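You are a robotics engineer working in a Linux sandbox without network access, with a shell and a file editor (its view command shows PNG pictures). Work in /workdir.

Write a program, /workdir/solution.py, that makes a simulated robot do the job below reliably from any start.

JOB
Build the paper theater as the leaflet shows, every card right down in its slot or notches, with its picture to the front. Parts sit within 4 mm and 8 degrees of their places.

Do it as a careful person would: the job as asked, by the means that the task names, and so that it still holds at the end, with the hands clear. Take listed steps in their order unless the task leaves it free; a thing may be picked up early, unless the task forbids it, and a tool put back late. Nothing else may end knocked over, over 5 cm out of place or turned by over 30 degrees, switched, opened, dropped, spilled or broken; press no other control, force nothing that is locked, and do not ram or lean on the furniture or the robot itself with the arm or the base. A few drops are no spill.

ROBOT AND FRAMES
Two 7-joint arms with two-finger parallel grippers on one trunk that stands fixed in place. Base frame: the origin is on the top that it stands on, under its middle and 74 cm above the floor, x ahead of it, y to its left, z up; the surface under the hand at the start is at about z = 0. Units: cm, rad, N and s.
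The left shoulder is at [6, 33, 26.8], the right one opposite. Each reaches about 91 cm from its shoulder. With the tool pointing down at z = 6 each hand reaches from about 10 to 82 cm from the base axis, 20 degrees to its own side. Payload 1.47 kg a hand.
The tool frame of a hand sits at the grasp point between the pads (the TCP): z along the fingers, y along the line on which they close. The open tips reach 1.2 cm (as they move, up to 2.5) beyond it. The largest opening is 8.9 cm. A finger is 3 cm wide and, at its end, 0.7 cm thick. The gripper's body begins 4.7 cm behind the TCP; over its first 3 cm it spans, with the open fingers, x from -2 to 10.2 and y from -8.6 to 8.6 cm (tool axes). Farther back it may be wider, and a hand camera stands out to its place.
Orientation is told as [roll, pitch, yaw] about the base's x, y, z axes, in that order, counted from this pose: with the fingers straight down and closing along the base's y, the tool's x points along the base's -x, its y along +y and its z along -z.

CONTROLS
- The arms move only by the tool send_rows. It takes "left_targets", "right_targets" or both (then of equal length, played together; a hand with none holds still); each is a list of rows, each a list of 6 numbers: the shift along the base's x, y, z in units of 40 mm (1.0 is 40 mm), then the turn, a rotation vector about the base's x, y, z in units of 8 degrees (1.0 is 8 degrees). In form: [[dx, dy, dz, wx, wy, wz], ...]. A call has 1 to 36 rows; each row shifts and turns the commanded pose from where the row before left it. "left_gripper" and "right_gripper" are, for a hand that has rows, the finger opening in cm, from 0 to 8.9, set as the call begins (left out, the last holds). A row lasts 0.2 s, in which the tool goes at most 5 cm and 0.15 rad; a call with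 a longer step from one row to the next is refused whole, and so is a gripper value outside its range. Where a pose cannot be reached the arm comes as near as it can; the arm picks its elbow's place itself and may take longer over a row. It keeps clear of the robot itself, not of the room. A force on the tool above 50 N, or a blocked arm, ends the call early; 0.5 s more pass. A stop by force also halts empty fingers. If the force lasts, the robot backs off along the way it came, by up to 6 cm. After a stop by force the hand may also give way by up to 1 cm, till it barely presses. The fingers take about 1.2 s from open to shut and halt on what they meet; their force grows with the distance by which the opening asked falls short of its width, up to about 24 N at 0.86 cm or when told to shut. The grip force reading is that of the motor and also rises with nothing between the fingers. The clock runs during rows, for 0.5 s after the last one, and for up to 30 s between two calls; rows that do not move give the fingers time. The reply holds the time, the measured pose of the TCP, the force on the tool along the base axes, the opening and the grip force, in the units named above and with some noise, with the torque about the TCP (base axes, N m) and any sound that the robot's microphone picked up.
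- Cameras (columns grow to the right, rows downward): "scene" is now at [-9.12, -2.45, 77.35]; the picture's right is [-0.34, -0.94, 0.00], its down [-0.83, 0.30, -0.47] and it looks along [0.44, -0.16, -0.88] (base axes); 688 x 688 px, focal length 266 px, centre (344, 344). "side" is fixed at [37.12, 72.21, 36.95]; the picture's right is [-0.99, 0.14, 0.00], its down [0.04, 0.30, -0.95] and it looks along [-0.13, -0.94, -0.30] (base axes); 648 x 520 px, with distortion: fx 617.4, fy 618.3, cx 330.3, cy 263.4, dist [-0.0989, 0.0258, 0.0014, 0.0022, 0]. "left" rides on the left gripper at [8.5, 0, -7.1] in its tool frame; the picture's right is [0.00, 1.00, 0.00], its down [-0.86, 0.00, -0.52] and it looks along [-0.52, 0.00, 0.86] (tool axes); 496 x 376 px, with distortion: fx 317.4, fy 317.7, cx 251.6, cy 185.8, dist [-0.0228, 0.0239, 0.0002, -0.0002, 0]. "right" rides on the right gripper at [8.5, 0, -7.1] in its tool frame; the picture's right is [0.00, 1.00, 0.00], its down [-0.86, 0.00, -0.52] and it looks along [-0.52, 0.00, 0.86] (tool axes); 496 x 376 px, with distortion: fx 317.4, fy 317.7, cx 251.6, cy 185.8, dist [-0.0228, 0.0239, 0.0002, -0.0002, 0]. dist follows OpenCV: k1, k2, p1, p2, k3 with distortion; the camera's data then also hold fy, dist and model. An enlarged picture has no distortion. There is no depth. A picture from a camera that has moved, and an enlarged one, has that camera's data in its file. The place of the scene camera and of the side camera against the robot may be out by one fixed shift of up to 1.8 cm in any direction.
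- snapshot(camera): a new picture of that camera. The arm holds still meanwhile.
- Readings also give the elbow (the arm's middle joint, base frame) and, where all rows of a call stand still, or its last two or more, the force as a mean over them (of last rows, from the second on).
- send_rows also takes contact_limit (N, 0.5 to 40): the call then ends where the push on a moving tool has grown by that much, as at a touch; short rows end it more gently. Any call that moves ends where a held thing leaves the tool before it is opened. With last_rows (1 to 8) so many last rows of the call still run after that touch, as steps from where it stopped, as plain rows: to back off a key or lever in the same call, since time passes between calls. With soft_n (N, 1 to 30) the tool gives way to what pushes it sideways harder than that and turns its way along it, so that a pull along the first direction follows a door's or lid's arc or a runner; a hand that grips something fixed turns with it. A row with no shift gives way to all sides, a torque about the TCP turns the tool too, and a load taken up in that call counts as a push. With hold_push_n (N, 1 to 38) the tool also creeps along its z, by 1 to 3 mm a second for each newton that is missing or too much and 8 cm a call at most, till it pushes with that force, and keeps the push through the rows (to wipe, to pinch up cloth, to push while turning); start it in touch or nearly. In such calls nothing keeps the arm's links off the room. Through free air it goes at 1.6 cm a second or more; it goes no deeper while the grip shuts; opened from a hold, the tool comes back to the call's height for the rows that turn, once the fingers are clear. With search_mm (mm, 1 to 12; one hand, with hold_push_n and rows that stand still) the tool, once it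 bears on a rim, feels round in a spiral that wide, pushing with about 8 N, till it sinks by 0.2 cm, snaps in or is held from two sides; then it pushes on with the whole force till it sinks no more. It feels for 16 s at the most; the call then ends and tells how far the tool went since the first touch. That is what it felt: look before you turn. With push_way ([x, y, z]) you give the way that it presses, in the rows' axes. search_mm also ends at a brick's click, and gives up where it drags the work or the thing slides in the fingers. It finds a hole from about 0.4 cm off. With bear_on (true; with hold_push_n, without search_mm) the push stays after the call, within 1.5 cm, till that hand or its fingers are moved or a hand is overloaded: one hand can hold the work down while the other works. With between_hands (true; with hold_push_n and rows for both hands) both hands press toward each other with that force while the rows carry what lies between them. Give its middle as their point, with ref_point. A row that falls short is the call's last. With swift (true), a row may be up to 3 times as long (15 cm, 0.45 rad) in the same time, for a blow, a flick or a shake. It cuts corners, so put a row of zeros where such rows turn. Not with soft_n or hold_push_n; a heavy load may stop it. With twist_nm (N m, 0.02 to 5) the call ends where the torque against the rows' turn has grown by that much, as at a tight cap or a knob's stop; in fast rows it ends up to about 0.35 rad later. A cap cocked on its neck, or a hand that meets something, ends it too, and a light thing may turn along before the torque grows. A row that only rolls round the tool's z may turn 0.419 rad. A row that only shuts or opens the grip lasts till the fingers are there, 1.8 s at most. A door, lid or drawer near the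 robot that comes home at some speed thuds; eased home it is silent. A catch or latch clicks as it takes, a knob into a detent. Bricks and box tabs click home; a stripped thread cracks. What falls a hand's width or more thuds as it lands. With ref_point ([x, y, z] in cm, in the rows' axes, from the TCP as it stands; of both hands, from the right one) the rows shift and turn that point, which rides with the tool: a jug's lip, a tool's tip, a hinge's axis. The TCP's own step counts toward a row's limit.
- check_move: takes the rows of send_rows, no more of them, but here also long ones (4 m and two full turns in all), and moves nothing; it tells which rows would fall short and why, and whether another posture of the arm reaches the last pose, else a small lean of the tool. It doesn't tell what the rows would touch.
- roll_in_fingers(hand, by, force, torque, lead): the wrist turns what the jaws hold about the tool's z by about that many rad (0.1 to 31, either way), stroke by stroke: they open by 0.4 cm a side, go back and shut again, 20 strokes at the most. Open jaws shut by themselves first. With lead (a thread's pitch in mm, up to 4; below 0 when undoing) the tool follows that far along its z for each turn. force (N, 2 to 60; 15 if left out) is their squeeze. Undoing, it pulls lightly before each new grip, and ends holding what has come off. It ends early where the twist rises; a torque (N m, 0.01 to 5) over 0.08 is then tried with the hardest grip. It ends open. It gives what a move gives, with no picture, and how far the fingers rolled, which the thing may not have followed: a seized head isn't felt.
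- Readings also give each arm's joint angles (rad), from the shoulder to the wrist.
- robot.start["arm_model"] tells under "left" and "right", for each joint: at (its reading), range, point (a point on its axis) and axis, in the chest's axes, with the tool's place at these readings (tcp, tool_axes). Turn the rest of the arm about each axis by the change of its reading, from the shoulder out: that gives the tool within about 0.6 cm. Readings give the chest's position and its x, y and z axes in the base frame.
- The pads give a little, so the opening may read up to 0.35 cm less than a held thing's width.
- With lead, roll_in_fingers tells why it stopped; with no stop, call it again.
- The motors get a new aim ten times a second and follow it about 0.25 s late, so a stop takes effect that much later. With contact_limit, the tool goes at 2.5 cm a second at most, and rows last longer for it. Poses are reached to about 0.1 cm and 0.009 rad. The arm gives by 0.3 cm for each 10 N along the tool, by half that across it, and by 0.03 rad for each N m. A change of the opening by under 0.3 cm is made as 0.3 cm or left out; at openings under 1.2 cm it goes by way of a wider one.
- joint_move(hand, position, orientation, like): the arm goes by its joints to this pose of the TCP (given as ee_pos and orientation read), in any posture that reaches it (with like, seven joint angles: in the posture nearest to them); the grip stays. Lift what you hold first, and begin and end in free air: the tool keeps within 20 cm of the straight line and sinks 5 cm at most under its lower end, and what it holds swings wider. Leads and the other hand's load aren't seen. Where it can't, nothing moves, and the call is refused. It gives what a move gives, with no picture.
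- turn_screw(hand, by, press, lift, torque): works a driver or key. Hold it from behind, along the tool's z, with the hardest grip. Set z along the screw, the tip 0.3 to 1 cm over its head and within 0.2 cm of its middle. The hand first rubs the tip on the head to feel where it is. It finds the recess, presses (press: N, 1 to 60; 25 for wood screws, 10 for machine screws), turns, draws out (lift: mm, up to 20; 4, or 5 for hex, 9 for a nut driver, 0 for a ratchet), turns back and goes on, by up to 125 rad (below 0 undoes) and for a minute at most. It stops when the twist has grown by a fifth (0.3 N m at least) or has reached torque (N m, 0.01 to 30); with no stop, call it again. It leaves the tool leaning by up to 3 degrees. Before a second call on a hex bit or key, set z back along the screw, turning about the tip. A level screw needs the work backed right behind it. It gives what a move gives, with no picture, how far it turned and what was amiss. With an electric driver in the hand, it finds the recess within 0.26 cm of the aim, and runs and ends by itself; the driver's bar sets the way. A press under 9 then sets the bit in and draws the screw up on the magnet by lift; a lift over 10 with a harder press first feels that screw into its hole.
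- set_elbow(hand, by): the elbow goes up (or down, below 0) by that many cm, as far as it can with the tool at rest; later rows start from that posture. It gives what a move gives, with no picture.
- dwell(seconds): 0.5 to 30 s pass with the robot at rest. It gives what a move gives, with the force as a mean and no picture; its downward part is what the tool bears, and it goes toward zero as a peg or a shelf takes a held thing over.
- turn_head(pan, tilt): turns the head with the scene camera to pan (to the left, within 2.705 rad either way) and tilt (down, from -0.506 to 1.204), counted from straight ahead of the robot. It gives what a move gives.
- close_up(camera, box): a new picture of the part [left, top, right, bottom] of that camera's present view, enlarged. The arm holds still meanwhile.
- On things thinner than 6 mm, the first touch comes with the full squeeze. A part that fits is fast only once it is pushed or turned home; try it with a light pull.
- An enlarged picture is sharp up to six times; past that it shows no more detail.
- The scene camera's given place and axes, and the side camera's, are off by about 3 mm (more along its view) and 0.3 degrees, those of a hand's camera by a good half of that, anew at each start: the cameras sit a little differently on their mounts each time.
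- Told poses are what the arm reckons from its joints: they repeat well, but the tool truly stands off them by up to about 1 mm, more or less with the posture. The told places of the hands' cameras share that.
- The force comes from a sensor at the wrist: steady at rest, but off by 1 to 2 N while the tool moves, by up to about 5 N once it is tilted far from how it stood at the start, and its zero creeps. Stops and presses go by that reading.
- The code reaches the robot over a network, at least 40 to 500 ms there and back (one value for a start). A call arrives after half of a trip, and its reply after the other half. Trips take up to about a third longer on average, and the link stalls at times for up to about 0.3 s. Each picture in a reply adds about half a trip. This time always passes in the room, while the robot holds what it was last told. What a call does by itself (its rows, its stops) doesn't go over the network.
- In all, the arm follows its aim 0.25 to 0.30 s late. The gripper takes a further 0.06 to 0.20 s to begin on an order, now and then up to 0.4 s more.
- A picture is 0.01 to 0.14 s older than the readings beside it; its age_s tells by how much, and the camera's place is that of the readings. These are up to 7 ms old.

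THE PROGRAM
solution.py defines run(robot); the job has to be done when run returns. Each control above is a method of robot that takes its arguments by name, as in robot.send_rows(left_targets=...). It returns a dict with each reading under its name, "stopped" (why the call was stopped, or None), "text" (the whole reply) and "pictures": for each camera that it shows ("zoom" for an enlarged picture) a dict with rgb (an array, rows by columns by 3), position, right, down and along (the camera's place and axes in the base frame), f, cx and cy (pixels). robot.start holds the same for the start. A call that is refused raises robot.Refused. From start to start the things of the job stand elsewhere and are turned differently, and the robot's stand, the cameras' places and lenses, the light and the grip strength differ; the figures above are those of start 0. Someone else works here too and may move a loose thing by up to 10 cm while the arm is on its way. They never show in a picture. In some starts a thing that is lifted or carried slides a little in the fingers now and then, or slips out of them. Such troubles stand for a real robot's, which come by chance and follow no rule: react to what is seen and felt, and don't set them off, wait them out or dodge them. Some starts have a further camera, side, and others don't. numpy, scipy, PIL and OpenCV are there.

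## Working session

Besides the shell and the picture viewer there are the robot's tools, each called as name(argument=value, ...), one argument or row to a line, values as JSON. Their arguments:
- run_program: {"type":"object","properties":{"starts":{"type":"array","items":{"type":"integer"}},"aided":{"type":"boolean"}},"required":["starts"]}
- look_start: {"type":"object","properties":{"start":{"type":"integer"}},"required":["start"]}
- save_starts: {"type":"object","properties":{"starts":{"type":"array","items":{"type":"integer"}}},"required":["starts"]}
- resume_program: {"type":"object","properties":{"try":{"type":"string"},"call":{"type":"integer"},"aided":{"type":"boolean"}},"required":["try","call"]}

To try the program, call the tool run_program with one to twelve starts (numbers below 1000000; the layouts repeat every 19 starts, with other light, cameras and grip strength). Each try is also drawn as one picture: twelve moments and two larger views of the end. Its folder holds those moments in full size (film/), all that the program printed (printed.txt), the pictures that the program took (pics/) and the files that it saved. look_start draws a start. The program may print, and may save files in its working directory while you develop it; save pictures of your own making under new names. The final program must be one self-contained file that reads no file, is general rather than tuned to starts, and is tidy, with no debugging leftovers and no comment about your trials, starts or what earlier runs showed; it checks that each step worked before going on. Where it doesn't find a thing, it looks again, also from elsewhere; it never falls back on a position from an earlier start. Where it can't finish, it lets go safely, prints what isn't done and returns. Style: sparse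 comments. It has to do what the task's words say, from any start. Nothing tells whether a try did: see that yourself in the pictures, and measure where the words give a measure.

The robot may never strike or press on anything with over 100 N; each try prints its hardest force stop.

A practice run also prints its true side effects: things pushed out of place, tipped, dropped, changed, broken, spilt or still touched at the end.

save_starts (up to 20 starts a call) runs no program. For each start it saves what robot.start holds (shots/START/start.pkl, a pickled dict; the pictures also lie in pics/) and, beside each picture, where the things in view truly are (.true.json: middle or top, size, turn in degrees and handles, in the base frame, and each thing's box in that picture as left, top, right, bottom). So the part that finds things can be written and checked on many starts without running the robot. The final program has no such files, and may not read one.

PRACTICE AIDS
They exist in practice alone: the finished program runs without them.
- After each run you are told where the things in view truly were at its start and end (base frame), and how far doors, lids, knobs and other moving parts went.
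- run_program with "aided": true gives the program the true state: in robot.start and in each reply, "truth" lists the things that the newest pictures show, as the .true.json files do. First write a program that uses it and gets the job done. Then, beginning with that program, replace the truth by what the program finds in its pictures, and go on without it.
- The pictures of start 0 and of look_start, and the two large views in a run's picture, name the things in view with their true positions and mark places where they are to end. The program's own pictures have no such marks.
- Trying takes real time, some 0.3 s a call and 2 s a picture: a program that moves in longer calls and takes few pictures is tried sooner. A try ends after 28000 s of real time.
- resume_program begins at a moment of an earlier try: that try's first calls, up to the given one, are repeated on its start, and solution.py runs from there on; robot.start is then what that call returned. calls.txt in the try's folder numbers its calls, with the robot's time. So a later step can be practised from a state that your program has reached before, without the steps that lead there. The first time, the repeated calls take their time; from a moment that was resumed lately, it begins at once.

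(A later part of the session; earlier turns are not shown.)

```bash
cd /workdir; cat src/e_job.py
```

```text
# ---------------------------------------------------------------- getting about

class Mover:
    """Moves the arms, one at a time, and keeps track of the card that one of them carries."""

    def __init__(self, robot):
        self.rig = Rig(robot)
        self.base, self.holders, self.cards = make_kit()
        self.boards = [self.base, *self.holders]
        self.planner = Planner(robot.start, self.base, self.cards)
        self.hand, self.card, self.hold = None, None, None
        self.trail = []

    def load(self, hand):
        """Points of the card that a hand carries, in its tool frame."""
        if self.card is not None and hand == self.hand:
            return apply(self.hold, self.card.points[::5])
        return None

    def note_place(self, card, pose):
        self.trail = [apply(pose, card.centre) * (1, 1, 0), *self.trail[:1]]

    def check_grip(self):
        self.note_place(self.card, self.rig.tool(self.hand) @ self.hold)
        if self.rig.opening(self.hand) < 0.12:
            self.card.berth, self.card = None, None
            raise Trouble("the card has slipped out of the fingers")

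    def clear_upward(self, hand):
        """Lifts a hand, and what it holds, above the cards."""
        lowest = self.planner.gaps(hand, self.rig.joints(hand)[None], self.load(hand))[2][0]
        if lowest < CRUISE - 2:
            self.rig.rise(hand, CRUISE - lowest)

    def swing(self, hand, posture, halvings=2):
        """Goes by the joints; a refused move is halved, and in the end gone in a straight line."""
        pose = self.planner.arms[hand].tool_poses(posture[None])[0]
        try:
            return self.rig.swing(hand, pose, posture)
        except Trouble:
            if not halvings:
                return self.rig.line(hand, [pose])
            return all(self.swing(hand, q, halvings - 1) for q in ((self.rig.joints(hand) + posture) / 2, posture))

    def travel(self, hand, posture):
        if np.abs(self.rig.joints(hand) - posture).max() < 0.03:
            return
        self.clear_upward(hand)
        load = self.load(hand)
        for q in self.planner.route(hand, self.rig.joints(hand), posture, knuckles(self.rig.opening(hand)) if load is None else load):
            arrived = self.swing(hand, q)
            if load is not None:
                self.check_grip()
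            if not (arrived or self.rig.felt_a_drop() and self.swing(hand, q)):
                raise OutOfReach(f"the {hand} arm was stopped on its way")

    def park(self, *hands):
        for hand in hands:
            if np.abs(self.rig.joints(hand) - PARKED).max() > 0.3:
                self.travel(hand, PARKED)

    def go(self, hand, station):
        self.park(other_hand(hand))
        self.travel(hand, station.posture)

    def descend(self, hand, pose, plumb=0.4):
        """Goes down to a pose in free air; after a plumb stretch the arm's error is steady and can be allowed for."""
        for _ in range(2):
            if self.rig.line(hand, [shift(z=plumb) @ pose, pose], 0.5, 5, rest=1):
                self.rig.aim[hand] = self.rig.tool(hand)
                return
            self.rig.rise(hand, 0.5)
        raise Trouble("the hand met something on its way down")


# ---------------------------------------------------------------- looking

TABLE = ((30, -5), (24, 58))
BALL = 1.15 * np.vstack([np.eye(3), -np.eye(3), corners((-0.58, 0.58) * 3)])
# Bearings from which to look for a fallen card, and how sure of its pose one must be to stop after them.
HUNT_ROUNDS = (((90, 270), 1.3), ((0, 180), 1.05), ((45, 135, 270), 0.9), ((90, 225, 315), 0.75))


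class Surveyor(Mover):
    """Finds the boards, the cameras' errors and fallen cards."""

    def __init__(self, robot):
        super().__init__(robot)
        self.mount_error = {hand: np.eye(4) for hand in HANDS}
        self.head_error = {hand: np.eye(4) for hand in HANDS}
        self.overview = None

    def standing(self):
        return [card for card in self.cards if card.berth]

    def cards_on(self, board):
        return [(card, card.berth.local) for card in self.standing() if card.berth.board is board]

    def own_view(self, hand):
        """A hand camera's picture, without what the fingers and their card hide."""
        view, tool = self.rig.snapshot(hand), self.rig.tool(hand)
        view.pose = view.pose @ self.mount_error[hand]
        solids = hand_solids(tool, self.rig.opening(hand), 14)
        if self.load(hand) is not None:
            solids += card_solids(self.card, tool @ self.hold, lean=0)
        return view.behind(solids)

    def head_view(self, points, hand):
        """An enlarged picture from the head, placed as a hand's readings have it."""
        view = self.rig.close_up(apply(inverse(self.head_error[hand]), points))
        view.pose = self.head_error[hand] @ view.pose
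        return view

    def table_view(self, points):
        """A picture from the head without what the arms hide."""
        spheres = np.vstack([arm.spheres(self.rig.joints(hand)[None])[0] for hand, arm in self.planner.arms.items()])
        return self.head_view(points, HANDS[0]).behind([centre + radius * BALL for *centre, radius in spheres])

    def search(self, view, board):
        """Looks for a board in a picture: anywhere at first, later round its last place."""
        last, cards = board.pose, self.cards_on(board)
        guesses = list(board_guesses(view, board, *(TABLE if last is None else (last[:2, 3], (13, 13))), 3))
        fits = []
        for guess in guesses + ([] if last is None else [last]):
            for _ in range(3):
                guess = guess @ turn(z=np.pi)
                if last is not None and abs(wrap(yaw_of(guess) - yaw_of(last))) > 1.2:
                    continue
                fit = fit_board(view, board, guess, cards, 2)
                guess = levelled(fit.pose) if fit.quality > 0.65 else guess
                if fit.quality > 0.65 + 8 / (fit.count + 1) and (last is not None or self.is_known_by_its_cards(view, fit, cards)):
                    fits.append(fit)
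        if fits:
            best = max(fits, key=lambda fit: fit.quality + fit.count / 500 - 0.4 * is_a_slot_off(view, board, fit.pose, cards))
            board.pose, board.just_found = levelled(best.pose), True
        return bool(fits)

    @staticmethod
    def is_known_by_its_cards(view, fit, cards):
        if not cards:
            return fit.quality > 0.8 and fit.count > 70
        card, local = max(cards, key=lambda item: item[0].height)
        share, in_sight = max(tint_share(view, card, fit.pose @ local @ turn(x=lean)) for lean in (-0.06, 0, 0.06))
        return share > 0.35 and in_sight > 0.6

    def lookouts(self, near):
        """Pictures of the table, from the head and then from the hands."""
        for x, y in near:
            yield self.table_view(corners((x - 24, x + 24, y - 30, y + 30, 0, 2)))
        for x, y in near:
            for hand in sorted(HANDS, key=lambda hand: -y * self.planner.arms[hand].side):
                poses = [shift(x, y, 36) @ turn(z=yaw) @ shift(-12) @ TOOL_DOWN for yaw in np.radians([0, 60, -60, 180])]
                try:
                    self.go(hand, self.planner.best_station(hand, poses))
                except OutOfReach:
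                    continue
                if self.load(hand) is None:
                    self.rig.fingers(hand, WIDE_OPEN)
                yield self.own_view(hand)

    def find(self, *boards):
        self.park(*HANDS)
        near = [board.pose[:2, 3] for board in boards if board.pose is not None]
        missing = list(boards)
        for view in self.lookouts(near or [(30, -5), (30, 25), (28, -38)]):
            missing = [board for board in missing if not self.search(view, board)]
            if not missing:
                return
        raise Trouble(f"the {missing[0].name} was not found")

    def find_again(self, board):
        """A board that turns out to have stayed put keeps its pose, even if the next looks at it are poor."""
        last = board.pose
        self.find(board)
        if are_close(last, board.pose, 0.4, 0.025):
            board.pose, board.vouched_for = last, True

    def check_boards(self):
        """Looks from the head whether the boards still stand where they did."""
        self.park(*HANDS)
        view = self.table_view(np.vstack([apply(board.pose, corners((-11, 11, -9, 9, 0, 0))) for board in self.boards]))
        for board in self.boards:
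            if fit_board(view, board, board.pose, self.cards_on(board), 0).quality < 0.55:
                with contextlib.suppress(Trouble):
                    self.find_again(board)

    def look(self, hand, board):
        """Takes a board's pose anew from the hand above it."""
        view, last = self.own_view(hand), board.pose
        for reach in (0, 1.5):
            fit = fit_board(view, board, last, self.cards_on(board), reach)
            if fit.quality > (0.7 if board.just_found or not reach else 0.85) and fit.count > 10:
                board.pose, board.just_found = levelled(fit.pose), False
                return
        if not board.vouched_for:
            raise Moved(board)

    def calibrate_mount(self, hand):
        """Turns the hand above the bare base, which shows how its camera truly sits."""
        base = self.base
        x, y = base.pose[:2, 3]
        poses = [shift(max(x, 20), y, 22) @ turn(z=yaw) @ TOOL_DOWN for yaw in np.radians([0, 90, 180, 270])]
        posture = self.planner.best_station(hand, poses).posture
        self.park(other_hand(hand))
        self.rig.fingers(hand, WIDE_OPEN)
        views = []
        for roll in (-2.3, -0.77, 0.77, 2.3):
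            self.travel(hand, np.r_[posture[:6], roll])
            self.rig.pause(hand)
            views.append(self.own_view(hand))
        for view in views[::-1]:
            fits = [fit_board(view, base, base.pose @ turn(z=yaw), [], 3) for yaw in (0, np.pi)]
            error, fit = camera_fix(views, base, levelled(max(fits, key=lambda fit: fit.quality).pose))
            if fit.quality > 0.8:
                self.mount_error[hand], base.pose = self.mount_error[hand] @ error, fit.pose
                return
        raise Moved(base)

    def base_from_head(self):
        """Where the head camera, as it is told to sit, sees the bare base."""
        self.park(*HANDS)
        view = self.rig.close_up(apply(self.base.pose, corners((-14, 14, -11, 11, 0, 2))))
        fit = fit_board(view, self.base, self.base.pose, [], 3)
        for _ in range(3):
            fit = refine(view, fit.pose, board_edges(self.base, view.eye(fit.pose)), WOOD, (1, 1, 1, 1e-3, 1e-3, 0.01))
        if fit.quality < 0.7:
            raise Moved(self.base)
        return fit.pose

    def calibrate(self, hand):
        """Ties a hand's camera and the head camera to that hand's readings."""
        before = self.base_from_head()
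        self.calibrate_mount(hand)
        after = self.base_from_head()
        if norm(after[:2, 3] - before[:2, 3]) > 0.3 or norm(rotvec(inverse(before) @ after)) > 0.02:
            raise Moved(self.base)
        self.head_error[hand] = self.base.pose @ inverse(after)
        return True

    def sighting(self, view, middle, viewer=None):
        spheres = [MAST_SPHERES]
        for hand, arm in self.planner.arms.items():
            spheres.append(arm.spheres(self.rig.joints(hand)[None])[0, (arm.links < 6) | (hand != viewer)])
        return Sighting(view, self.boards, self.standing(), np.vstack(spheres) + (0, 0, 0, 1.2), middle)

    def survey(self):
        """Takes the view of the whole table, by which other things are later told from a fallen card."""
        self.find(*self.holders)
        self.overview = self.sighting(self.head_view(corners((-10, 55, -55, 50, 0, 0)), HANDS[0]), np.array([25, 0, 0]))
        return True

    def hand_sightings(self, hand, aim, bearings):
        """Sightings of a place along bearings that count from the slots of the nearest board."""
        yaw = yaw_of(min(self.boards, key=lambda board: norm(board.pose[:3, 3] - aim)).pose)
        self.rig.fingers(hand, WIDE_OPEN)
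        for bearing in bearings:
            station = self.planner.view_station(hand, aim, yaw + deg(bearing))
            if station.posture is not None:
                with contextlib.suppress(OutOfReach):
                    self.go(hand, station)
                    self.rig.pause(hand)
                    yield self.sighting(self.own_view(hand), aim, hand)

    def hunt(self, card, middle, doubted):
        """Looks round a place from ever more sides; gives how sure it is, the card's pose and the sightings."""
        hunt, aim = Hunt(card, middle, self.boards, self.overview), middle
        hand = min(HANDS, key=lambda hand: norm(self.planner.arms[hand].points[0] - middle))
        self.park(*HANDS)
        hunt.add(self.sighting(self.head_view(middle + corners((-22, 22, -22, 22, 0, 0)), hand), middle))
        for bearings, wanted in HUNT_ROUNDS:
            for sighting in self.hand_sightings(hand, aim * (1, 1, 0) + (0, 0, 2), bearings):
                hunt.add(sighting)
            pose, rank, lead = hunt.verdict(self.standing(), doubted)
            sureness, centre = rank + min(lead, 0.4), apply(pose, card.centre)
            if sureness > wanted and norm((centre - aim)[:2]) < 10 and len(hunt.sightings) > 1:
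                break
            aim = centre if sureness > 0.7 else middle
        return sureness, pose, hunt.sightings

    def locate(self, card, doubted):
        """Hunts for a card where it was last held, then before that, then all over the table."""
        places = self.trail + [np.array([x, y, 0.0]) for x, y in ((14, 0), (30, 25), (30, -28), (40, 0))]
        self.check_boards()
        results = []
        for count, middle in enumerate(places):
            results.append(self.hunt(card, middle, doubted))
            sureness, pose, sightings = max(results, key=lambda result: result[0])
            if sureness > max(0.8 - 0.07 * count, 0.55):
                return pose, sightings
        raise GivenUp(f"the {card.name} has dropped and was not found")


# ---------------------------------------------------------------- the job

SEATED = 0.3
ATTEMPTS = 40
SLOT_TRIES = [(0, 0), (0, 0.11), (0, -0.11), (0.22, 0.05), (-0.22, -0.05), (0, 0.22), (0, -0.22),
              (-0.22, 0.1), (0.22, -0.1)]
NOTCH_TRIES = [(0, 0), (0.25, 0), (-0.25, 0), (0, 0.25), (0, -0.25)]


class Record:
    """What has been tried with the card at hand."""

    def __init__(self):
        self.plans, self.tools, self.poses = [], [], []
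        self.misses = self.presses = 0
        self.origin = None


class Builder(Surveyor):
    """Takes each card to its place."""

    def __init__(self, robot):
        super().__init__(robot)
        self.plan, self.tried = None, Record()

    def shut_on(self, card, hand, hold, opening):
        """Shuts the fingers; tells whether they hold a card, which may still be askew between them."""
        self.rig.fingers(hand, 0)
        if not 0.12 < self.rig.opening(hand) < max(0.7, opening - 0.8):
            self.rig.fingers(hand, opening)
            return False
        self.hand, self.card, self.hold, self.tried.misses = hand, card, hold, 0
        return True

    def lift(self, gently):
        self.rig.rise(self.hand, gently, 0.4)
        self.check_grip()
        self.card.berth = None
        self.clear_upward(self.hand)
        self.check_grip()

    def pick(self, card):
        self.plan = plan = self.planner.plan(card, self.tried.plans)
        hand, berth = plan.hand, card.berth
        self.rig.fingers(hand, pick_opening(card))
        self.go(hand, plan.pick)
        self.look(hand, berth.board)
        self.tried.origin, self.trail = berth, []
        self.note_place(card, berth.pose)
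        fingers_in = card.height - apply(inverse(plan.hold), corners(hand_boxes(0)[0]))[:, 2].min()
        try:
            self.descend(hand, berth.pose @ shift(z=fingers_in + 1) @ inverse(plan.hold))
            self.look(hand, berth.board)
            self.descend(hand, berth.pose @ inverse(plan.hold), fingers_in + 0.6)
            if not self.shut_on(card, hand, plan.hold, pick_opening(card)):
                raise Trouble("the fingers did not close on the card")
        except (Moved, OutOfReach):
            raise
        except Trouble:
            self.tried.plans.append(plan)
            card.berth = None
            raise
        self.lift(berth.depth + 0.7)

    def fit_held(self, view, tool):
        """Fits the held card, which may have slid; a fallen one may also face the other way."""
        card, fits = self.card, []
        guesses = [(np.eye(4), 0.7, 0.08)] + [(shift(z=down) @ turn(y=angle), 1.6, 0.2)
                                              for down in (0, 1.2) for angle in (0, 0.3, -0.3)]
        for hold in [self.hold] if card.facing_known else [self.hold, self.hold @ turn(z=np.pi)]:
            tries = []
            for guess, reach, swing in guesses:
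                tries.append(fit_card(view, card, tool @ guess @ hold, reach, swing))
                if tries[-1].quality > 0.93:
                    break
            fits.append(max(tries, key=lambda fit: fit.quality))
        if card.facing_known:
            return fits[0]
        return max(fits, key=lambda fit: fit.quality + 0.2 * (shows_a_picture(view, card, fit.pose) == (view.eye(fit.pose)[1] < 0)))

    def show(self):
        """Holds the card up to the head camera, if need be both ways round, to see how it sits in the fingers."""
        hand, card = self.hand, self.card
        ends = [self.rig.joints(hand)] + ([self.plan.landing.station.posture] if self.plan.landing.berth else [])
        for show in sorted(self.planner.show_stations(hand, self.load(hand)), key=lambda show: norm(show.posture - ends).sum()):
            self.go(hand, show)
            self.rig.pause(hand)
            self.check_grip()
            tool = self.rig.tool(hand)
            around = corners((-card.half_width - 3, card.half_width + 3, 0, 0, -3.5, card.height + 2))
            fit = self.fit_held(self.head_view(apply(tool @ self.hold, around), hand).behind(hand_solids(tool, 0.3)), tool)
            if fit.quality > 0.75:
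                self.hold = inverse(tool) @ (self.unbiased(tool, fit.pose) if card.facing_known else fit.pose)
                card.facing_known = True
                return
        raise Trouble("the head camera does not make out the card in the fingers")

    def unbiased(self, tool, seen):
        """Where a freshly taken card seems only a little off, it is the head camera's place that is corrected."""
        off = inverse(tool @ self.plan.hold) @ seen
        aside, _, rise = off[:3, 3]
        if self.tried.poses or self.tried.misses or abs(aside) > 0.35 or not -0.33 < rise < 0.6 or norm(rotvec(off)) > 0.012:
            return seen
        correction = shift(*-seen[:3, :3] @ (0.6 * aside, 0, rise))
        self.head_error[self.hand] = correction @ self.head_error[self.hand]
        return correction @ seen

    def tool_for(self, pose):
        return pose @ inverse(self.hold)

    def height_above(self, pose):
        """How far the held card is above a pose."""
        return (inverse(pose) @ self.rig.tool(self.hand) @ self.hold)[2, 3]

    def slant(self, berth):
        """How a card leans as it enters: a long foot goes in by one corner, and the slot guides the rest."""
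        if not berth.is_slot or self.card.half_foot < 5:
            return np.eye(4)
        corner = math.copysign(self.card.half_foot, apply(inverse(self.hold), (1, 0, 0))[0])
        return shift(corner) @ turn(y=0.4 / corner) @ shift(-corner)

    def feed_in(self, berth, goal, early):
        """Pushes the card to a goal; where it lands on a rim, lifts it and tries a little aside."""
        hand, slant, rim = self.hand, self.slant(berth), berth.depth - early
        for aside in SLOT_TRIES if berth.is_slot else NOTCH_TRIES:
            def at(height, lean=np.eye(4)):
                return self.tool_for(goal @ shift(*aside, height) @ lean)

            if any(aside):
                self.descend(hand, at(rim + 0.8, slant), 0.3)
            if slant[2, 3]:
                self.rig.line(hand, [at(rim + 0.6, slant), at(rim - 0.75, slant)], 0.12, 3.5)
                if self.height_above(goal @ slant) < rim - 0.45:
                    self.rig.line(hand, [at(max(rim - 1.1, 0)), at(0 if early else -0.3)], 0.12, 8)
            else:
                self.rig.line(hand, [at(rim + 0.6), at(0 if early else -0.3)], 0.12, 8)
            self.check_grip()
            above = self.height_above(goal)
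            if above < min(0.7, rim - 0.3):
                return above
            self.rig.rise(hand, max(rim + 1.1 + slant[2, 3] - above, 0.5), 0.5)
            if above > rim + slant[2, 3] + 0.45:
                raise Trouble("the card has slid in the fingers")
        raise Trouble("the card does not go in")

    def place(self, landing):
        hand, card, berth, release = self.hand, self.card, landing.berth, landing.release
        self.go(hand, landing.station)
        self.rig.pause(hand)
        self.check_grip()
        self.look(hand, berth.board)
        early = release[2, 3]
        self.descend(hand, self.tool_for(berth.pose @ release @ shift(z=berth.depth - early + 1.2) @ self.slant(berth)))
        self.look(hand, berth.board)
        above = early + self.feed_in(berth, berth.pose @ release, early)
        self.rig.fingers(hand, RELEASE_OPENING)
        pushed_squarely = abs(inverse(self.hold)[0, 3]) < 5
        card.berth, card.home, self.card = berth, berth in card.seats and abs(above) < 0.25 and pushed_squarely, None
        self.rig.rise(hand, 3, 0.6)
        self.clear_upward(hand)

    def press_home(self, card):
        """Presses on a card's top with shut fingertips, and feels whether it is right down."""
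        hand, hold, station = self.planner.press_plan(card, {hand: self.rig.joints(hand) for hand in HANDS})
        self.rig.fingers(hand, 0)
        self.go(hand, station)
        self.look(hand, self.base)
        self.tried.presses += 1
        touching = card.berth.pose @ inverse(hold)
        self.rig.line(hand, [shift(z=card.berth.depth + 0.6) @ touching], 0.5, 5, rest=1)
        for force in (4, 10):
            self.rig.line(hand, [shift(z=-0.6) @ touching], 0.12, force)
            above = self.rig.tool(hand)[2, 3] - touching[2, 3]
            if above < 0.2:
                break
        self.rig.rise(hand, 2, 0.6)
        self.clear_upward(hand)
        if abs(above) > SEATED:
            self.note_place(card, card.berth.pose)
            card.berth = None
            raise Trouble("the card is not right down in its place")
        card.home = True
        return above

    def lay_down(self):
        """Lays the held card flat on the table."""
        hand, terrain = self.hand, Terrain(self.boards, self.standing(), [self.overview])
        station = laying_station(self.planner, terrain, self.card, hand, self.hold)
        self.go(hand, station)
        self.rig.line(hand, [station.low], 0.5, 4)
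        self.check_grip()
        self.rig.fingers(hand, 3)
        self.card = None
        self.rig.line(hand, [self.rig.aim[hand] @ shift(z=-7)], 1)
        self.clear_upward(hand)

    def put_down(self, card):
        """Sets the held card in its seat; if it does not go in as it is held, in a holder, or else on the table."""
        misses = self.tried.misses
        landing = self.planner.landing(card, self.hand, self.hold, card.seats if misses < 2 else [], card.rests if misses < 4 else [])
        if landing.berth is not self.plan.landing.berth:
            self.tried.plans.append(self.plan)
        if landing.berth:
            self.place(landing)
        else:
            self.lay_down()

    def berth_at(self, card, pose):
        """The seat or the holder's slot in which a card stands upright at this pose, if any."""
        for seat in card.seats:
            if card.mismatch(pose, seat.pose) < (1.2 if self.tried.presses < 2 else 0.35) and self.tried.presses < 4:
                return seat
        origin = self.tried.origin
        for holder in self.holders:
            local = inverse(holder.pose) @ pose
            for _, v, _ in holder.slots:
                places = [shift(local[0, 3], v, 0.5) @ turn(z=yaw) for yaw in (0, np.pi)]
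                for place in sorted(places, key=lambda place: place[0, 0] * -origin.local[0, 0]):
                    if card.mismatch(local, place) < 0.4 + 0.04 * card.height:
                        return Berth(holder, place, origin.depth)
        return None

    def seize(self, card, grasp):
        """Moves the open fingers over the edge of a fallen card, and lifts it."""
        self.plan = plan = grasp.plan
        hand = plan.hand
        self.tried.tools.append((hand, grasp.tool))
        self.rig.fingers(hand, grasp.opening)
        self.go(hand, plan.pick)
        self.descend(hand, plan.pick.low)
        if not self.rig.line(hand, [grasp.tool], 0.3, 4):
            self.rig.aim[hand] = self.rig.tool(hand)
            self.rig.line(hand, [self.rig.aim[hand] @ shift(z=-0.12)])
        short = (inverse(self.rig.tool(hand)) @ grasp.tool)[2, 3]
        if not self.shut_on(card, hand, shift(z=short) @ plan.hold, grasp.opening):
            self.rig.line(hand, [plan.pick.low], 0.5)
            raise Trouble("the fingers did not close on the fallen card")
        self.lift(4)

    def drag(self, slide):
        """Slides a lying card along under the fingertips."""
        hand, first = slide.hand, slide.tools[0]
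        self.tried.tools.append((hand, first))
        self.rig.fingers(hand, slide.opening)
        self.go(hand, slide.station)
        self.descend(hand, shift(z=2) @ first)
        if not self.rig.line(hand, [shift(z=-1.5) @ first], 0.2, 6):
            level = shift(z=self.rig.aim[hand][2, 3] - first[2, 3])
            self.rig.wipe(hand, level @ slide.tools[1:], 0.4)
        self.rig.rise(hand, 2, 0.5)
        self.clear_upward(hand)

    def recover(self, card):
        """Finds a lost card, and takes it up or gets it to where it can be taken."""
        pose, sightings = self.locate(card, self.tried.poses)
        self.tried.poses.append(pose)
        self.trail = []
        self.note_place(card, pose)
        card.berth = self.berth_at(card, pose)
        if card.berth:
            card.facing_known &= card.berth in card.seats or are_close(card.berth.pose, self.tried.origin.pose, 3, 0.1)
            return
        card.facing_known = False
        terrain = Terrain(self.boards, self.standing(), [self.overview, *sightings], apply(pose, card.fine))
        salvage = Salvage(self.planner, card, pose, terrain, self.tried.tools)
        grasp = salvage.grasp()
        is_easy = grasp.plan and grasp.plan.landing.berth and grasp.cost - grasp.plan.landing.cost < 11
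        slide = None if is_easy else salvage.slide()
        if slide:
            self.drag(slide)
            self.note_place(card, slide.motion @ pose)
        elif grasp.plan:
            self.seize(card, grasp)
        else:
            raise Trouble("no hand gets at the fallen card")

    def advance(self, card):
        """Takes a card a stage nearer home from wherever it has got to; tells whether it is there."""
        if self.card is None and card.berth is None:
            self.recover(card)
        elif self.card is None and card.berth in card.seats:
            self.press_home(card)
        else:
            try:
                if self.card is None:
                    self.pick(card)
                if self.tried.misses < 5:
                    self.show()
                self.put_down(card)
            except Moved:
                raise
            except Trouble as trouble:
                self.tried.misses += 1
                if isinstance(trouble, OutOfReach):
                    self.tried.plans.append(self.plan)
                raise
        return card.home

    def persist(self, step, *arguments):
        """Repeats a step until it tells that it is through."""
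        last, moved = "it took too many attempts", None
        for _ in range(ATTEMPTS):
            try:
                for board in self.boards:
                    board.vouched_for = False
                if moved:
                    self.find_again(moved)
                    moved = None
                if step(*arguments):
                    return
            except Moved as trouble:
                moved = trouble.board
            except Trouble as trouble:
                last = str(trouble)
        raise GivenUp(last)

    def prepare(self):
        self.park(*HANDS)
        self.rig.face_the_table()
        self.find(*self.boards)
        for hand in HANDS:
            self.persist(self.calibrate, hand)
        self.persist(self.survey)

    def build(self):
        self.prepare()
        for card in self.cards:
            self.tried = Record()
            self.persist(self.advance, card)

    def withdraw(self):
        """Lays down any card that is still held, and takes the hands away."""
        if self.card is not None:
            with contextlib.suppress(Trouble):
                self.lay_down()
        for hand in HANDS:
            with contextlib.suppress(Trouble):
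                self.park(hand)


def run(robot):
    builder = Builder(robot)
    try:
        builder.build()
    except (Trouble, GivenUp) as trouble:
        missing = ", ".join(card.name for card in builder.cards if not card.home)
        print(f"Not finished, because {trouble}. Not in place: {missing}.")
    builder.withdraw()
```

```bash
cd /workdir; cat src/c_vision.py; cat dev/rl.py
```

```text
# ---------------------------------------------------------------- pictures

WOOD = np.array([2.5, -1.5, -0.25], np.float32)
PALE = np.array([1.3, 0.3, 0.3], np.float32)
MOUTH = 0.195
CARD_PLANE = turn(x=np.pi / 2)


class View:
    """A picture, its camera, and the parts of it that known things hide."""

    def __init__(self, picture):
        self.rgb = picture["rgb"].astype(np.float32)
        self.pose = np.eye(4)
        self.pose[:3] = np.column_stack([picture[key] for key in ("right", "down", "along", "position")])
        self.focal = np.array([picture["f"], picture.get("fy", picture["f"])])
        self.centre = np.array([picture["cx"], picture["cy"]]) - 0.5
        self.lens = picture.get("dist", np.zeros(5))
        self.clear = np.pad(np.ones(np.subtract(self.rgb.shape[:2], 4), np.uint8), 2)

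    def project(self, points):
        local = apply(inverse(self.pose), points)
        flat = np.clip(local[..., :2] / np.maximum(local[..., 2:], 0.1), -4, 4)
        k1, k2, p1, p2, _ = self.lens
        square = (flat ** 2).sum(-1, keepdims=True)
        bent = flat * (1 + k1 * square + k2 * square ** 2 + 2 * (flat @ (p2, p1))[..., None]) + square * (p2, p1)
        return bent * self.focal + self.centre

    def sample(self, points):
        """The colours at a grid of points, and which of them are in plain sight."""
        pixels = self.project(points).astype(np.float32)
        return (cv2.remap(self.rgb, pixels, None, cv2.INTER_LINEAR),
                cv2.remap(self.clear, pixels, None, cv2.INTER_NEAREST) > 0)

    def eye(self, pose):
        """The camera's place in another frame."""
        return apply(inverse(pose), self.pose[:3, 3])

    def pixel(self, pose):
        return norm(self.eye(pose)) / self.focal[0]

    def behind(self, solids):
        """This view without the parts that convex solids hide."""
        view = copy.copy(self)
        view.clear = self.clear.copy()
        if len(solids):
            for pixels in np.clip(self.project(np.array(solids)), -3000, 3000).astype(np.int32):
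                hull = cv2.convexHull(pixels)
                cv2.fillConvexPoly(view.clear, hull, 0)
                cv2.polylines(view.clear, [hull], True, 0, 4)
        return view


def hand_solids(tool, opening, count=None):
    return [apply(tool, corners(box)) for box in hand_boxes(opening)[:count]]


def card_solids(card, pose, floor=0.0, lean=0.02):
    """Convex pieces that cover a card above a height, with room for a slight lean."""
    solids = np.array([corners((a, b, -1, 1, max(low, floor), high)) for a, b, low, high in card.strips if high > floor])
    solids[..., 1] *= HALF_THICK + lean * solids[..., 2]
    return list(apply(pose, solids))


def tint_share(view, card, pose):
    """How much of a card's face shows the card's main hue, and how much of the face is in sight."""
    colours, clear = view.sample(apply(pose, card.inside[card.inside[:, 2] > 0.3 * card.height])[None])
    hue, saturation, _ = cv2.cvtColor(colours / 255, cv2.COLOR_RGB2HSV)[0].T
    alike = (np.abs(wrap(np.radians(hue - card.hue))) < deg(22)) & (saturation > 0.15)
    return (alike & clear[0]).sum() / (clear.sum() + 1), clear.mean()


def shows_a_picture(view, card, pose):
    """Whether the face turned to the camera is many-coloured; the backs are plain."""
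    face = upright(np.stack(np.meshgrid(np.arange(200) / 10 - 10, np.arange(150) / 10), -1),
                   math.copysign(HALF_THICK, view.eye(pose)[1]))
    colours, clear = view.sample(apply(pose, face))
    inner = cv2.erode(card.mask * clear, np.ones((5, 5)), borderValue=0) > 0
    if inner.sum() < 100:
        return None
    off = np.log(colours[inner] + 8)
    off -= np.median(off, axis=0)
    return bool(np.percentile(norm(off - off.mean(1, keepdims=True)), 93) > 0.105)


Edges = namedtuple("Edges", "points normals")
Fit = namedtuple("Fit", "pose quality count")


def flat_edges(loops, z, step, margin=0.0):
    points, normals = outline_samples(loops, step, margin)
    return Edges(np.insert(points, 2, z, axis=1), np.insert(normals, 2, 0, axis=1))


def joined(parts):
    return Edges(*(np.vstack(column) for column in zip(*parts)))


def chosen(edges, which):
    return Edges(edges.points[which], edges.normals[which])


def facing(edges, eye):
    """How squarely the side faces at these edges are turned to the eye."""
    sight = eye - edges.points
    return (sight * edges.normals).sum(1) / norm(sight)


def board_edges(board, eye):
    """A board's outline and its slots' rims; the normals point away from the wood."""
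    a, b = board.half_size
    outline = flat_edges([[(-a, -b), (a, -b), (a, b), (-a, b)]], board.top, 0.6, 0.8)
    side_shows = facing(outline, eye)
    outline.points[side_shows > 0.3, 2] = 0
    outline = chosen(outline, (side_shows < 0.03) | (side_shows > 0.3))
    rims = [[(u - half + 0.07, v - MOUTH), (u - half + 0.07, v + MOUTH),
             (u + half - 0.07, v + MOUTH), (u + half - 0.07, v - MOUTH)] for u, v, half in board.slots]
    return joined([outline, flat_edges(rims, board.top, 0.7, 0.15)])


def rim_edges(cards):
    """Both sides of the top rims of those cards that make up the theater's frame."""
    parts = []
    for card, local in cards:
        if local[2, 3] + card.height > 13:
            points = outline_samples(card.loops, 0.5, 0.3)[0]
            top = points[points[:, 1] > card.height - 0.01]
            parts += [Edges(apply(local, upright(top, side * HALF_THICK)), np.tile(side * local[:3, 1], (len(top), 1)))
                      for side in (-1, 1)]
    return joined(parts)


def card_edges(card, eye):
    """A card's outline in its own plane: that of the near face, and of the far one where it shows."""
    edges = flat_edges(card.loops, math.copysign(HALF_THICK, eye[2]), 0.08 * math.sqrt(card.half_width + card.height), 0.06)
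    far = chosen(edges, facing(edges, eye) > 0.35)
    return joined([edges, Edges(far.points * (1, 1, -1), far.normals)])


def edge_strength(view, pose, edges, offsets, inside, blur=1.0):
    """How sharply the colour changes at offsets along the normals; inside is the colour that must fall."""
    points = apply(pose, edges.points[:, None] + offsets[:, None] * edges.normals[:, None])
    along = (np.cross(edges.normals, (0, 0, 0.08)) @ pose[:3, :3].T)[:, None]
    colours, clear = view.sample(points)
    colours = (colours + view.sample(points + along)[0] + view.sample(points - along)[0]) / 3
    pixel = view.pixel(pose) / (offsets[1] - offsets[0])
    width = max(0.7 * pixel, blur)
    slope = gaussian_filter1d(colours, width, axis=1, order=1, mode="nearest") * math.hypot(width, pixel)
    level = (colours[clear].mean() if clear.any() else 0) + 30
    return (norm(slope) if inside is None else -slope @ inside) / (0.06 * level) * clear, clear


def levers(edges, eye):
    """How far each edge seems to move along its normal for small shifts and turns of its frame."""
    sight = eye - edges.points
    normals = edges.normals.copy()
    normals[:, 2] = -(normals * sight).sum(1) / sight[:, 2]
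    return np.hstack([normals, np.cross(edges.points, normals)])


def vote(view, pose, edges, inside, reach, swing):
    """The pose, within a reach and a swing in the edges' plane, at which most of them show."""
    lever = levers(edges, view.eye(pose))[:, [0, 1, 5]]
    arm = np.abs(lever[:, 2]).max()
    grain = max(reach, swing * arm / 1.5) / 12
    count = math.ceil((1.5 * reach + swing * arm) / (grain / 2)) + 2
    strength, clear = edge_strength(view, pose, edges, np.arange(-count, count + 1) * grain / 2, inside, 1.5)
    strength = maximum_filter1d(np.tanh(strength / 2.5), 3, axis=1)
    strength = np.where(clear, strength, strength[clear].mean() if clear.any() else 0)
    spans = [np.linspace(-span, span, 1 + 2 * math.ceil(span * scale / grain))
             for span, scale in ((reach, 1), (reach, 1), (swing, arm))]
    moves = np.stack(np.meshgrid(*spans), -1).reshape(-1, 3)
    places = np.rint(moves @ lever.T / (grain / 2)).astype(int) + count
    scores = strength[np.arange(len(lever)), places].sum(1) - norm(moves * (1, 1, arm)) / reach
    return pose @ planar(*moves[scores.argmax()])


def nearest_edges(view, pose, edges, inside, reach):
    """The edges in sight, how far off their places they show, and which of them show at all."""
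    offsets = np.linspace(-1.25 * reach, 1.25 * reach, 41)
    strength, clear = edge_strength(view, pose, edges, offsets, inside)
    seen = clear.all(1)
    strength = strength[seen]
    peaks = (strength[:, 1:-1] > strength[:, :-2]) & (strength[:, 1:-1] >= strength[:, 2:])
    best = (peaks * strength[:, 1:-1] * short_of((offsets[1:-1] / (1.3 * reach)) ** 2, 1)).argmax(1)
    rows = np.arange(len(best))
    before, at, after = (strength[rows, best + k] for k in range(3))
    between = np.clip(0.5 * (before - after) / np.minimum(before - 2 * at + after, -1e-6), -0.5, 0.5)
    off = offsets[best + 1] + between * (offsets[1] - offsets[0])
    return chosen(edges, seen), off, peaks[rows, best] & (at > 0.45) & (np.abs(off) < reach)


def robust_solve(lever, off, scale, prior, so_far):
    """Least squares in which outliers count for little and the whole move is pulled toward zero."""
    move = np.zeros(lever.shape[1])
    pull = 1 / np.square(prior)
    for _ in range(6):
        weights = 1 / (scale ** 2 + (off - lever @ move) ** 2)
        move = np.linalg.solve((lever.T * weights) @ lever + np.diag(pull), lever.T @ (weights * off) - pull * so_far)
    return move


def refine(view, pose, edges, inside, prior):
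    """Fits edges closely; the quality is the share of those in sight that show at their places."""
    slack = 0.1 + 0.5 * view.pixel(pose)
    total = np.zeros(6)
    for reach in (2.2 * slack, 1.6 * slack, 1.4 * slack):
        seen, off, shows = nearest_edges(view, pose, edges, inside, reach)
        lever = levers(seen, view.eye(pose))
        move = robust_solve(lever[shows], off[shows], 0.4 * reach, prior, total)
        total += move
        pose = pose @ nudge(move)
    good = shows & (np.abs(off - lever @ move) < slack)
    across = np.abs(seen.normals[:, 0]) > 0.7
    return Fit(pose, min((good[part].sum() + 2) / (part.sum() + 2) for part in (across, ~across)), good.sum())


def without_cards(view, board, pose, cards):
    return view.behind([solid for card, local in cards for solid in card_solids(card, pose @ local, board.top - local[2, 3])])


def fit_board(view, board, pose, cards, reach):
    """Fits a board near a pose; cards are (card, pose on the board) for those that stand on it."""
    def model(at):
        # With both rails on, the frame hides the base and is fitted in its stead.
        if sum(local[2, 3] > board.top for _, local in cards) > 1:
            return view, at, rim_edges(cards), PALE
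        return without_cards(view, board, at, cards), at, board_edges(board, view.eye(at)), WOOD

    while reach > 0.3:
        pose = vote(*model(pose), reach, reach / 14)
        reach /= 4
    height = 0.001 * view.eye(pose)[2] if view.eye(pose)[2] < 60 else 0.5
    return refine(*model(pose), (0.1, 0.1, height, 1e-4, 1e-4, 0.01))


def fit_card(view, card, pose, reach, swing):
    """Fits a card's outline in the plane in which it is expected."""
    middle = shift(y=card.height / 2)
    plane = pose @ CARD_PLANE
    edges = card_edges(card, view.eye(plane))
    about_middle = edges._replace(points=edges.points - middle[:3, 3])
    while reach > 0.2:
        plane = vote(view, plane @ middle, about_middle, None, reach, swing) @ inverse(middle)
        reach, swing = reach / 3.5, swing / 3.5
    fit = refine(view, plane, edges, None, (0.3, 0.3, 1, 1e-4, 1e-4, 0.05))
    sight = view.eye(fit.pose @ middle)
    onto_plane = shift(*-(inverse(plane) @ fit.pose)[2, 3] * sight / sight[2])
    return fit._replace(pose=fit.pose @ onto_plane @ inverse(CARD_PLANE))


def camera_fix(views, board, pose):
    """From views of a bare board all round: the camera's error on its mount, the board's pose, the scatter."""
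    fix, total = np.eye(4), np.zeros(12)
    prior = np.repeat([0.25, 0.003, 1, 1e-4], 3)
    prior[8], prior[11] = 1e-3, 0.1
    for reach in (0.9, 0.5, 0.3, 0.2, 0.2):
        rows, offs, seen_count = [], [], 0
        for told in views:
            view = copy.copy(told)
            view.pose = told.pose @ fix
            seen, off, shows = nearest_edges(view, pose, board_edges(board, view.eye(pose)), WOOD, reach)
            lever = levers(seen, view.eye(pose))[shows]
            to_camera = inverse(view.pose) @ pose
            normals = lever[:, :3] @ to_camera[:3, :3].T
            rows.append(np.hstack([-normals, -np.cross(apply(to_camera, seen.points[shows]), normals), lever]))
            offs.append(off[shows])
            seen_count += len(off)
        rows, offs = np.vstack(rows), np.concatenate(offs)
        move = robust_solve(rows, offs, 0.4 * reach, prior, total)
        total += move
        fix, pose = fix @ nudge(move[:6]), pose @ nudge(move[6:])
    good = np.abs(offs - rows @ move) < 0.12
    return fix, Fit(levelled(pose), good.sum() / (seen_count + 1), good.sum())


def woodiness(view, points):
    """From -1 to 1, how much a grid of points shows the colour of wood; 0 where they are hidden."""
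    colours, clear = view.sample(points)
    red, blue = colours[..., 0], colours[..., 2]
    return (np.clip(((red - blue) / (red + blue + 5) - 0.14) / 0.06, -1, 1) * clear).astype(np.float32)


def is_a_slot_off(view, board, pose, cards):
    """Whether the wood goes on beyond the front or the back of a board at this pose."""
    view, (a, b) = without_cards(view, board, pose, cards), board.half_size
    strips = [[[(u, v, z) for u in np.linspace(1 - a, a - 1, 20)] for z in (0, board.top)] for v in (-b - 1.3, b + 1.3)]
    return any(woodiness(view, apply(pose, strip)).min(0).mean() > 0.6 for strip in strips)


def board_guesses(view, board, middle, span, count):
    """Poses round a middle at which a patch of wood of a board's size shows."""
    cell, half = 0.5, 30
    x, y = (centre + np.arange(-extent, extent + cell, cell) for centre, extent in zip(middle, np.add(span, half * cell)))
    wood = woodiness(view, np.stack(np.broadcast_arrays(x[None], y[:, None], board.top), -1))
    grid = np.stack(np.meshgrid(*[np.arange(-half, half + 1) * cell] * 2), -1)
    yaws = np.radians(np.arange(0, 180, 5))
    scores = []
    for yaw in yaws:
        out = (np.abs(grid @ turn(z=yaw)[:2, :2]) - board.half_size).max(-1)
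        template = 0.3 * (out < 0) + 0.7 * ((out < 0) & (out > -2)) - 1.0 * ((out > 0) & (out < 2))
        scores.append(cv2.matchTemplate(wood, (template / np.abs(template).sum()).astype(np.float32), cv2.TM_CCORR))
    scores = np.array(scores)
    for _ in range(count):
        k, row, column = np.unravel_index(scores.argmax(), scores.shape)
        if scores[k, row, column] < 0.2:
            return
        yield planar(x[column + half], y[row + half], yaws[k])
        scores[np.abs(wrap(2 * (yaws - yaws[k]))) < 1.2, max(row - 12, 0):row + 13, max(column - 12, 0):column + 13] = -1
import sys,glob,pickle,cv2,numpy as np
sys.path.insert(0,'/workdir/dev')
from layouts import *
from mont import mont
np.set_printoptions(precision=3,suppress=True,linewidth=220)
class Run:
    def __init__(s,run):
        s.dir=glob.glob(f'/workdir/runs/{run}*')[0]; d=pickle.load(open(s.dir+'/log.pkl','rb')); s.__dict__.update(d)
        files=sorted(f for f in glob.glob(s.dir+'/pics/*.png') if not f.split('/')[-1].startswith('000_'))
        s.pics={}; s.call={}; i=0; s.reading={}; last=s.start
        for n,name,k,r in s.log:
            if 'left_ee_pos' in r: last=r
            for c,p in r.get('pictures',{}).items():
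                i+=1; s.pics[i]=dict(p,file=files[i-1],cam=c,n=n); s.reading[i]=last
    def pic(s,i):
        p=s.pics[i]; return dict(p,rgb=cv2.imread(p['file'])[:,:,::-1].copy())
    def at(s,n): return [i for i,p in s.pics.items() if p['n']==n][0]
    def fitview(s,S,f):
        v=S.View(s.pic(f[1])); v.pose=f[3]; v.clear=np.unpackbits(f[-1])[:v.clear.size].reshape(v.clear.shape); return v
```

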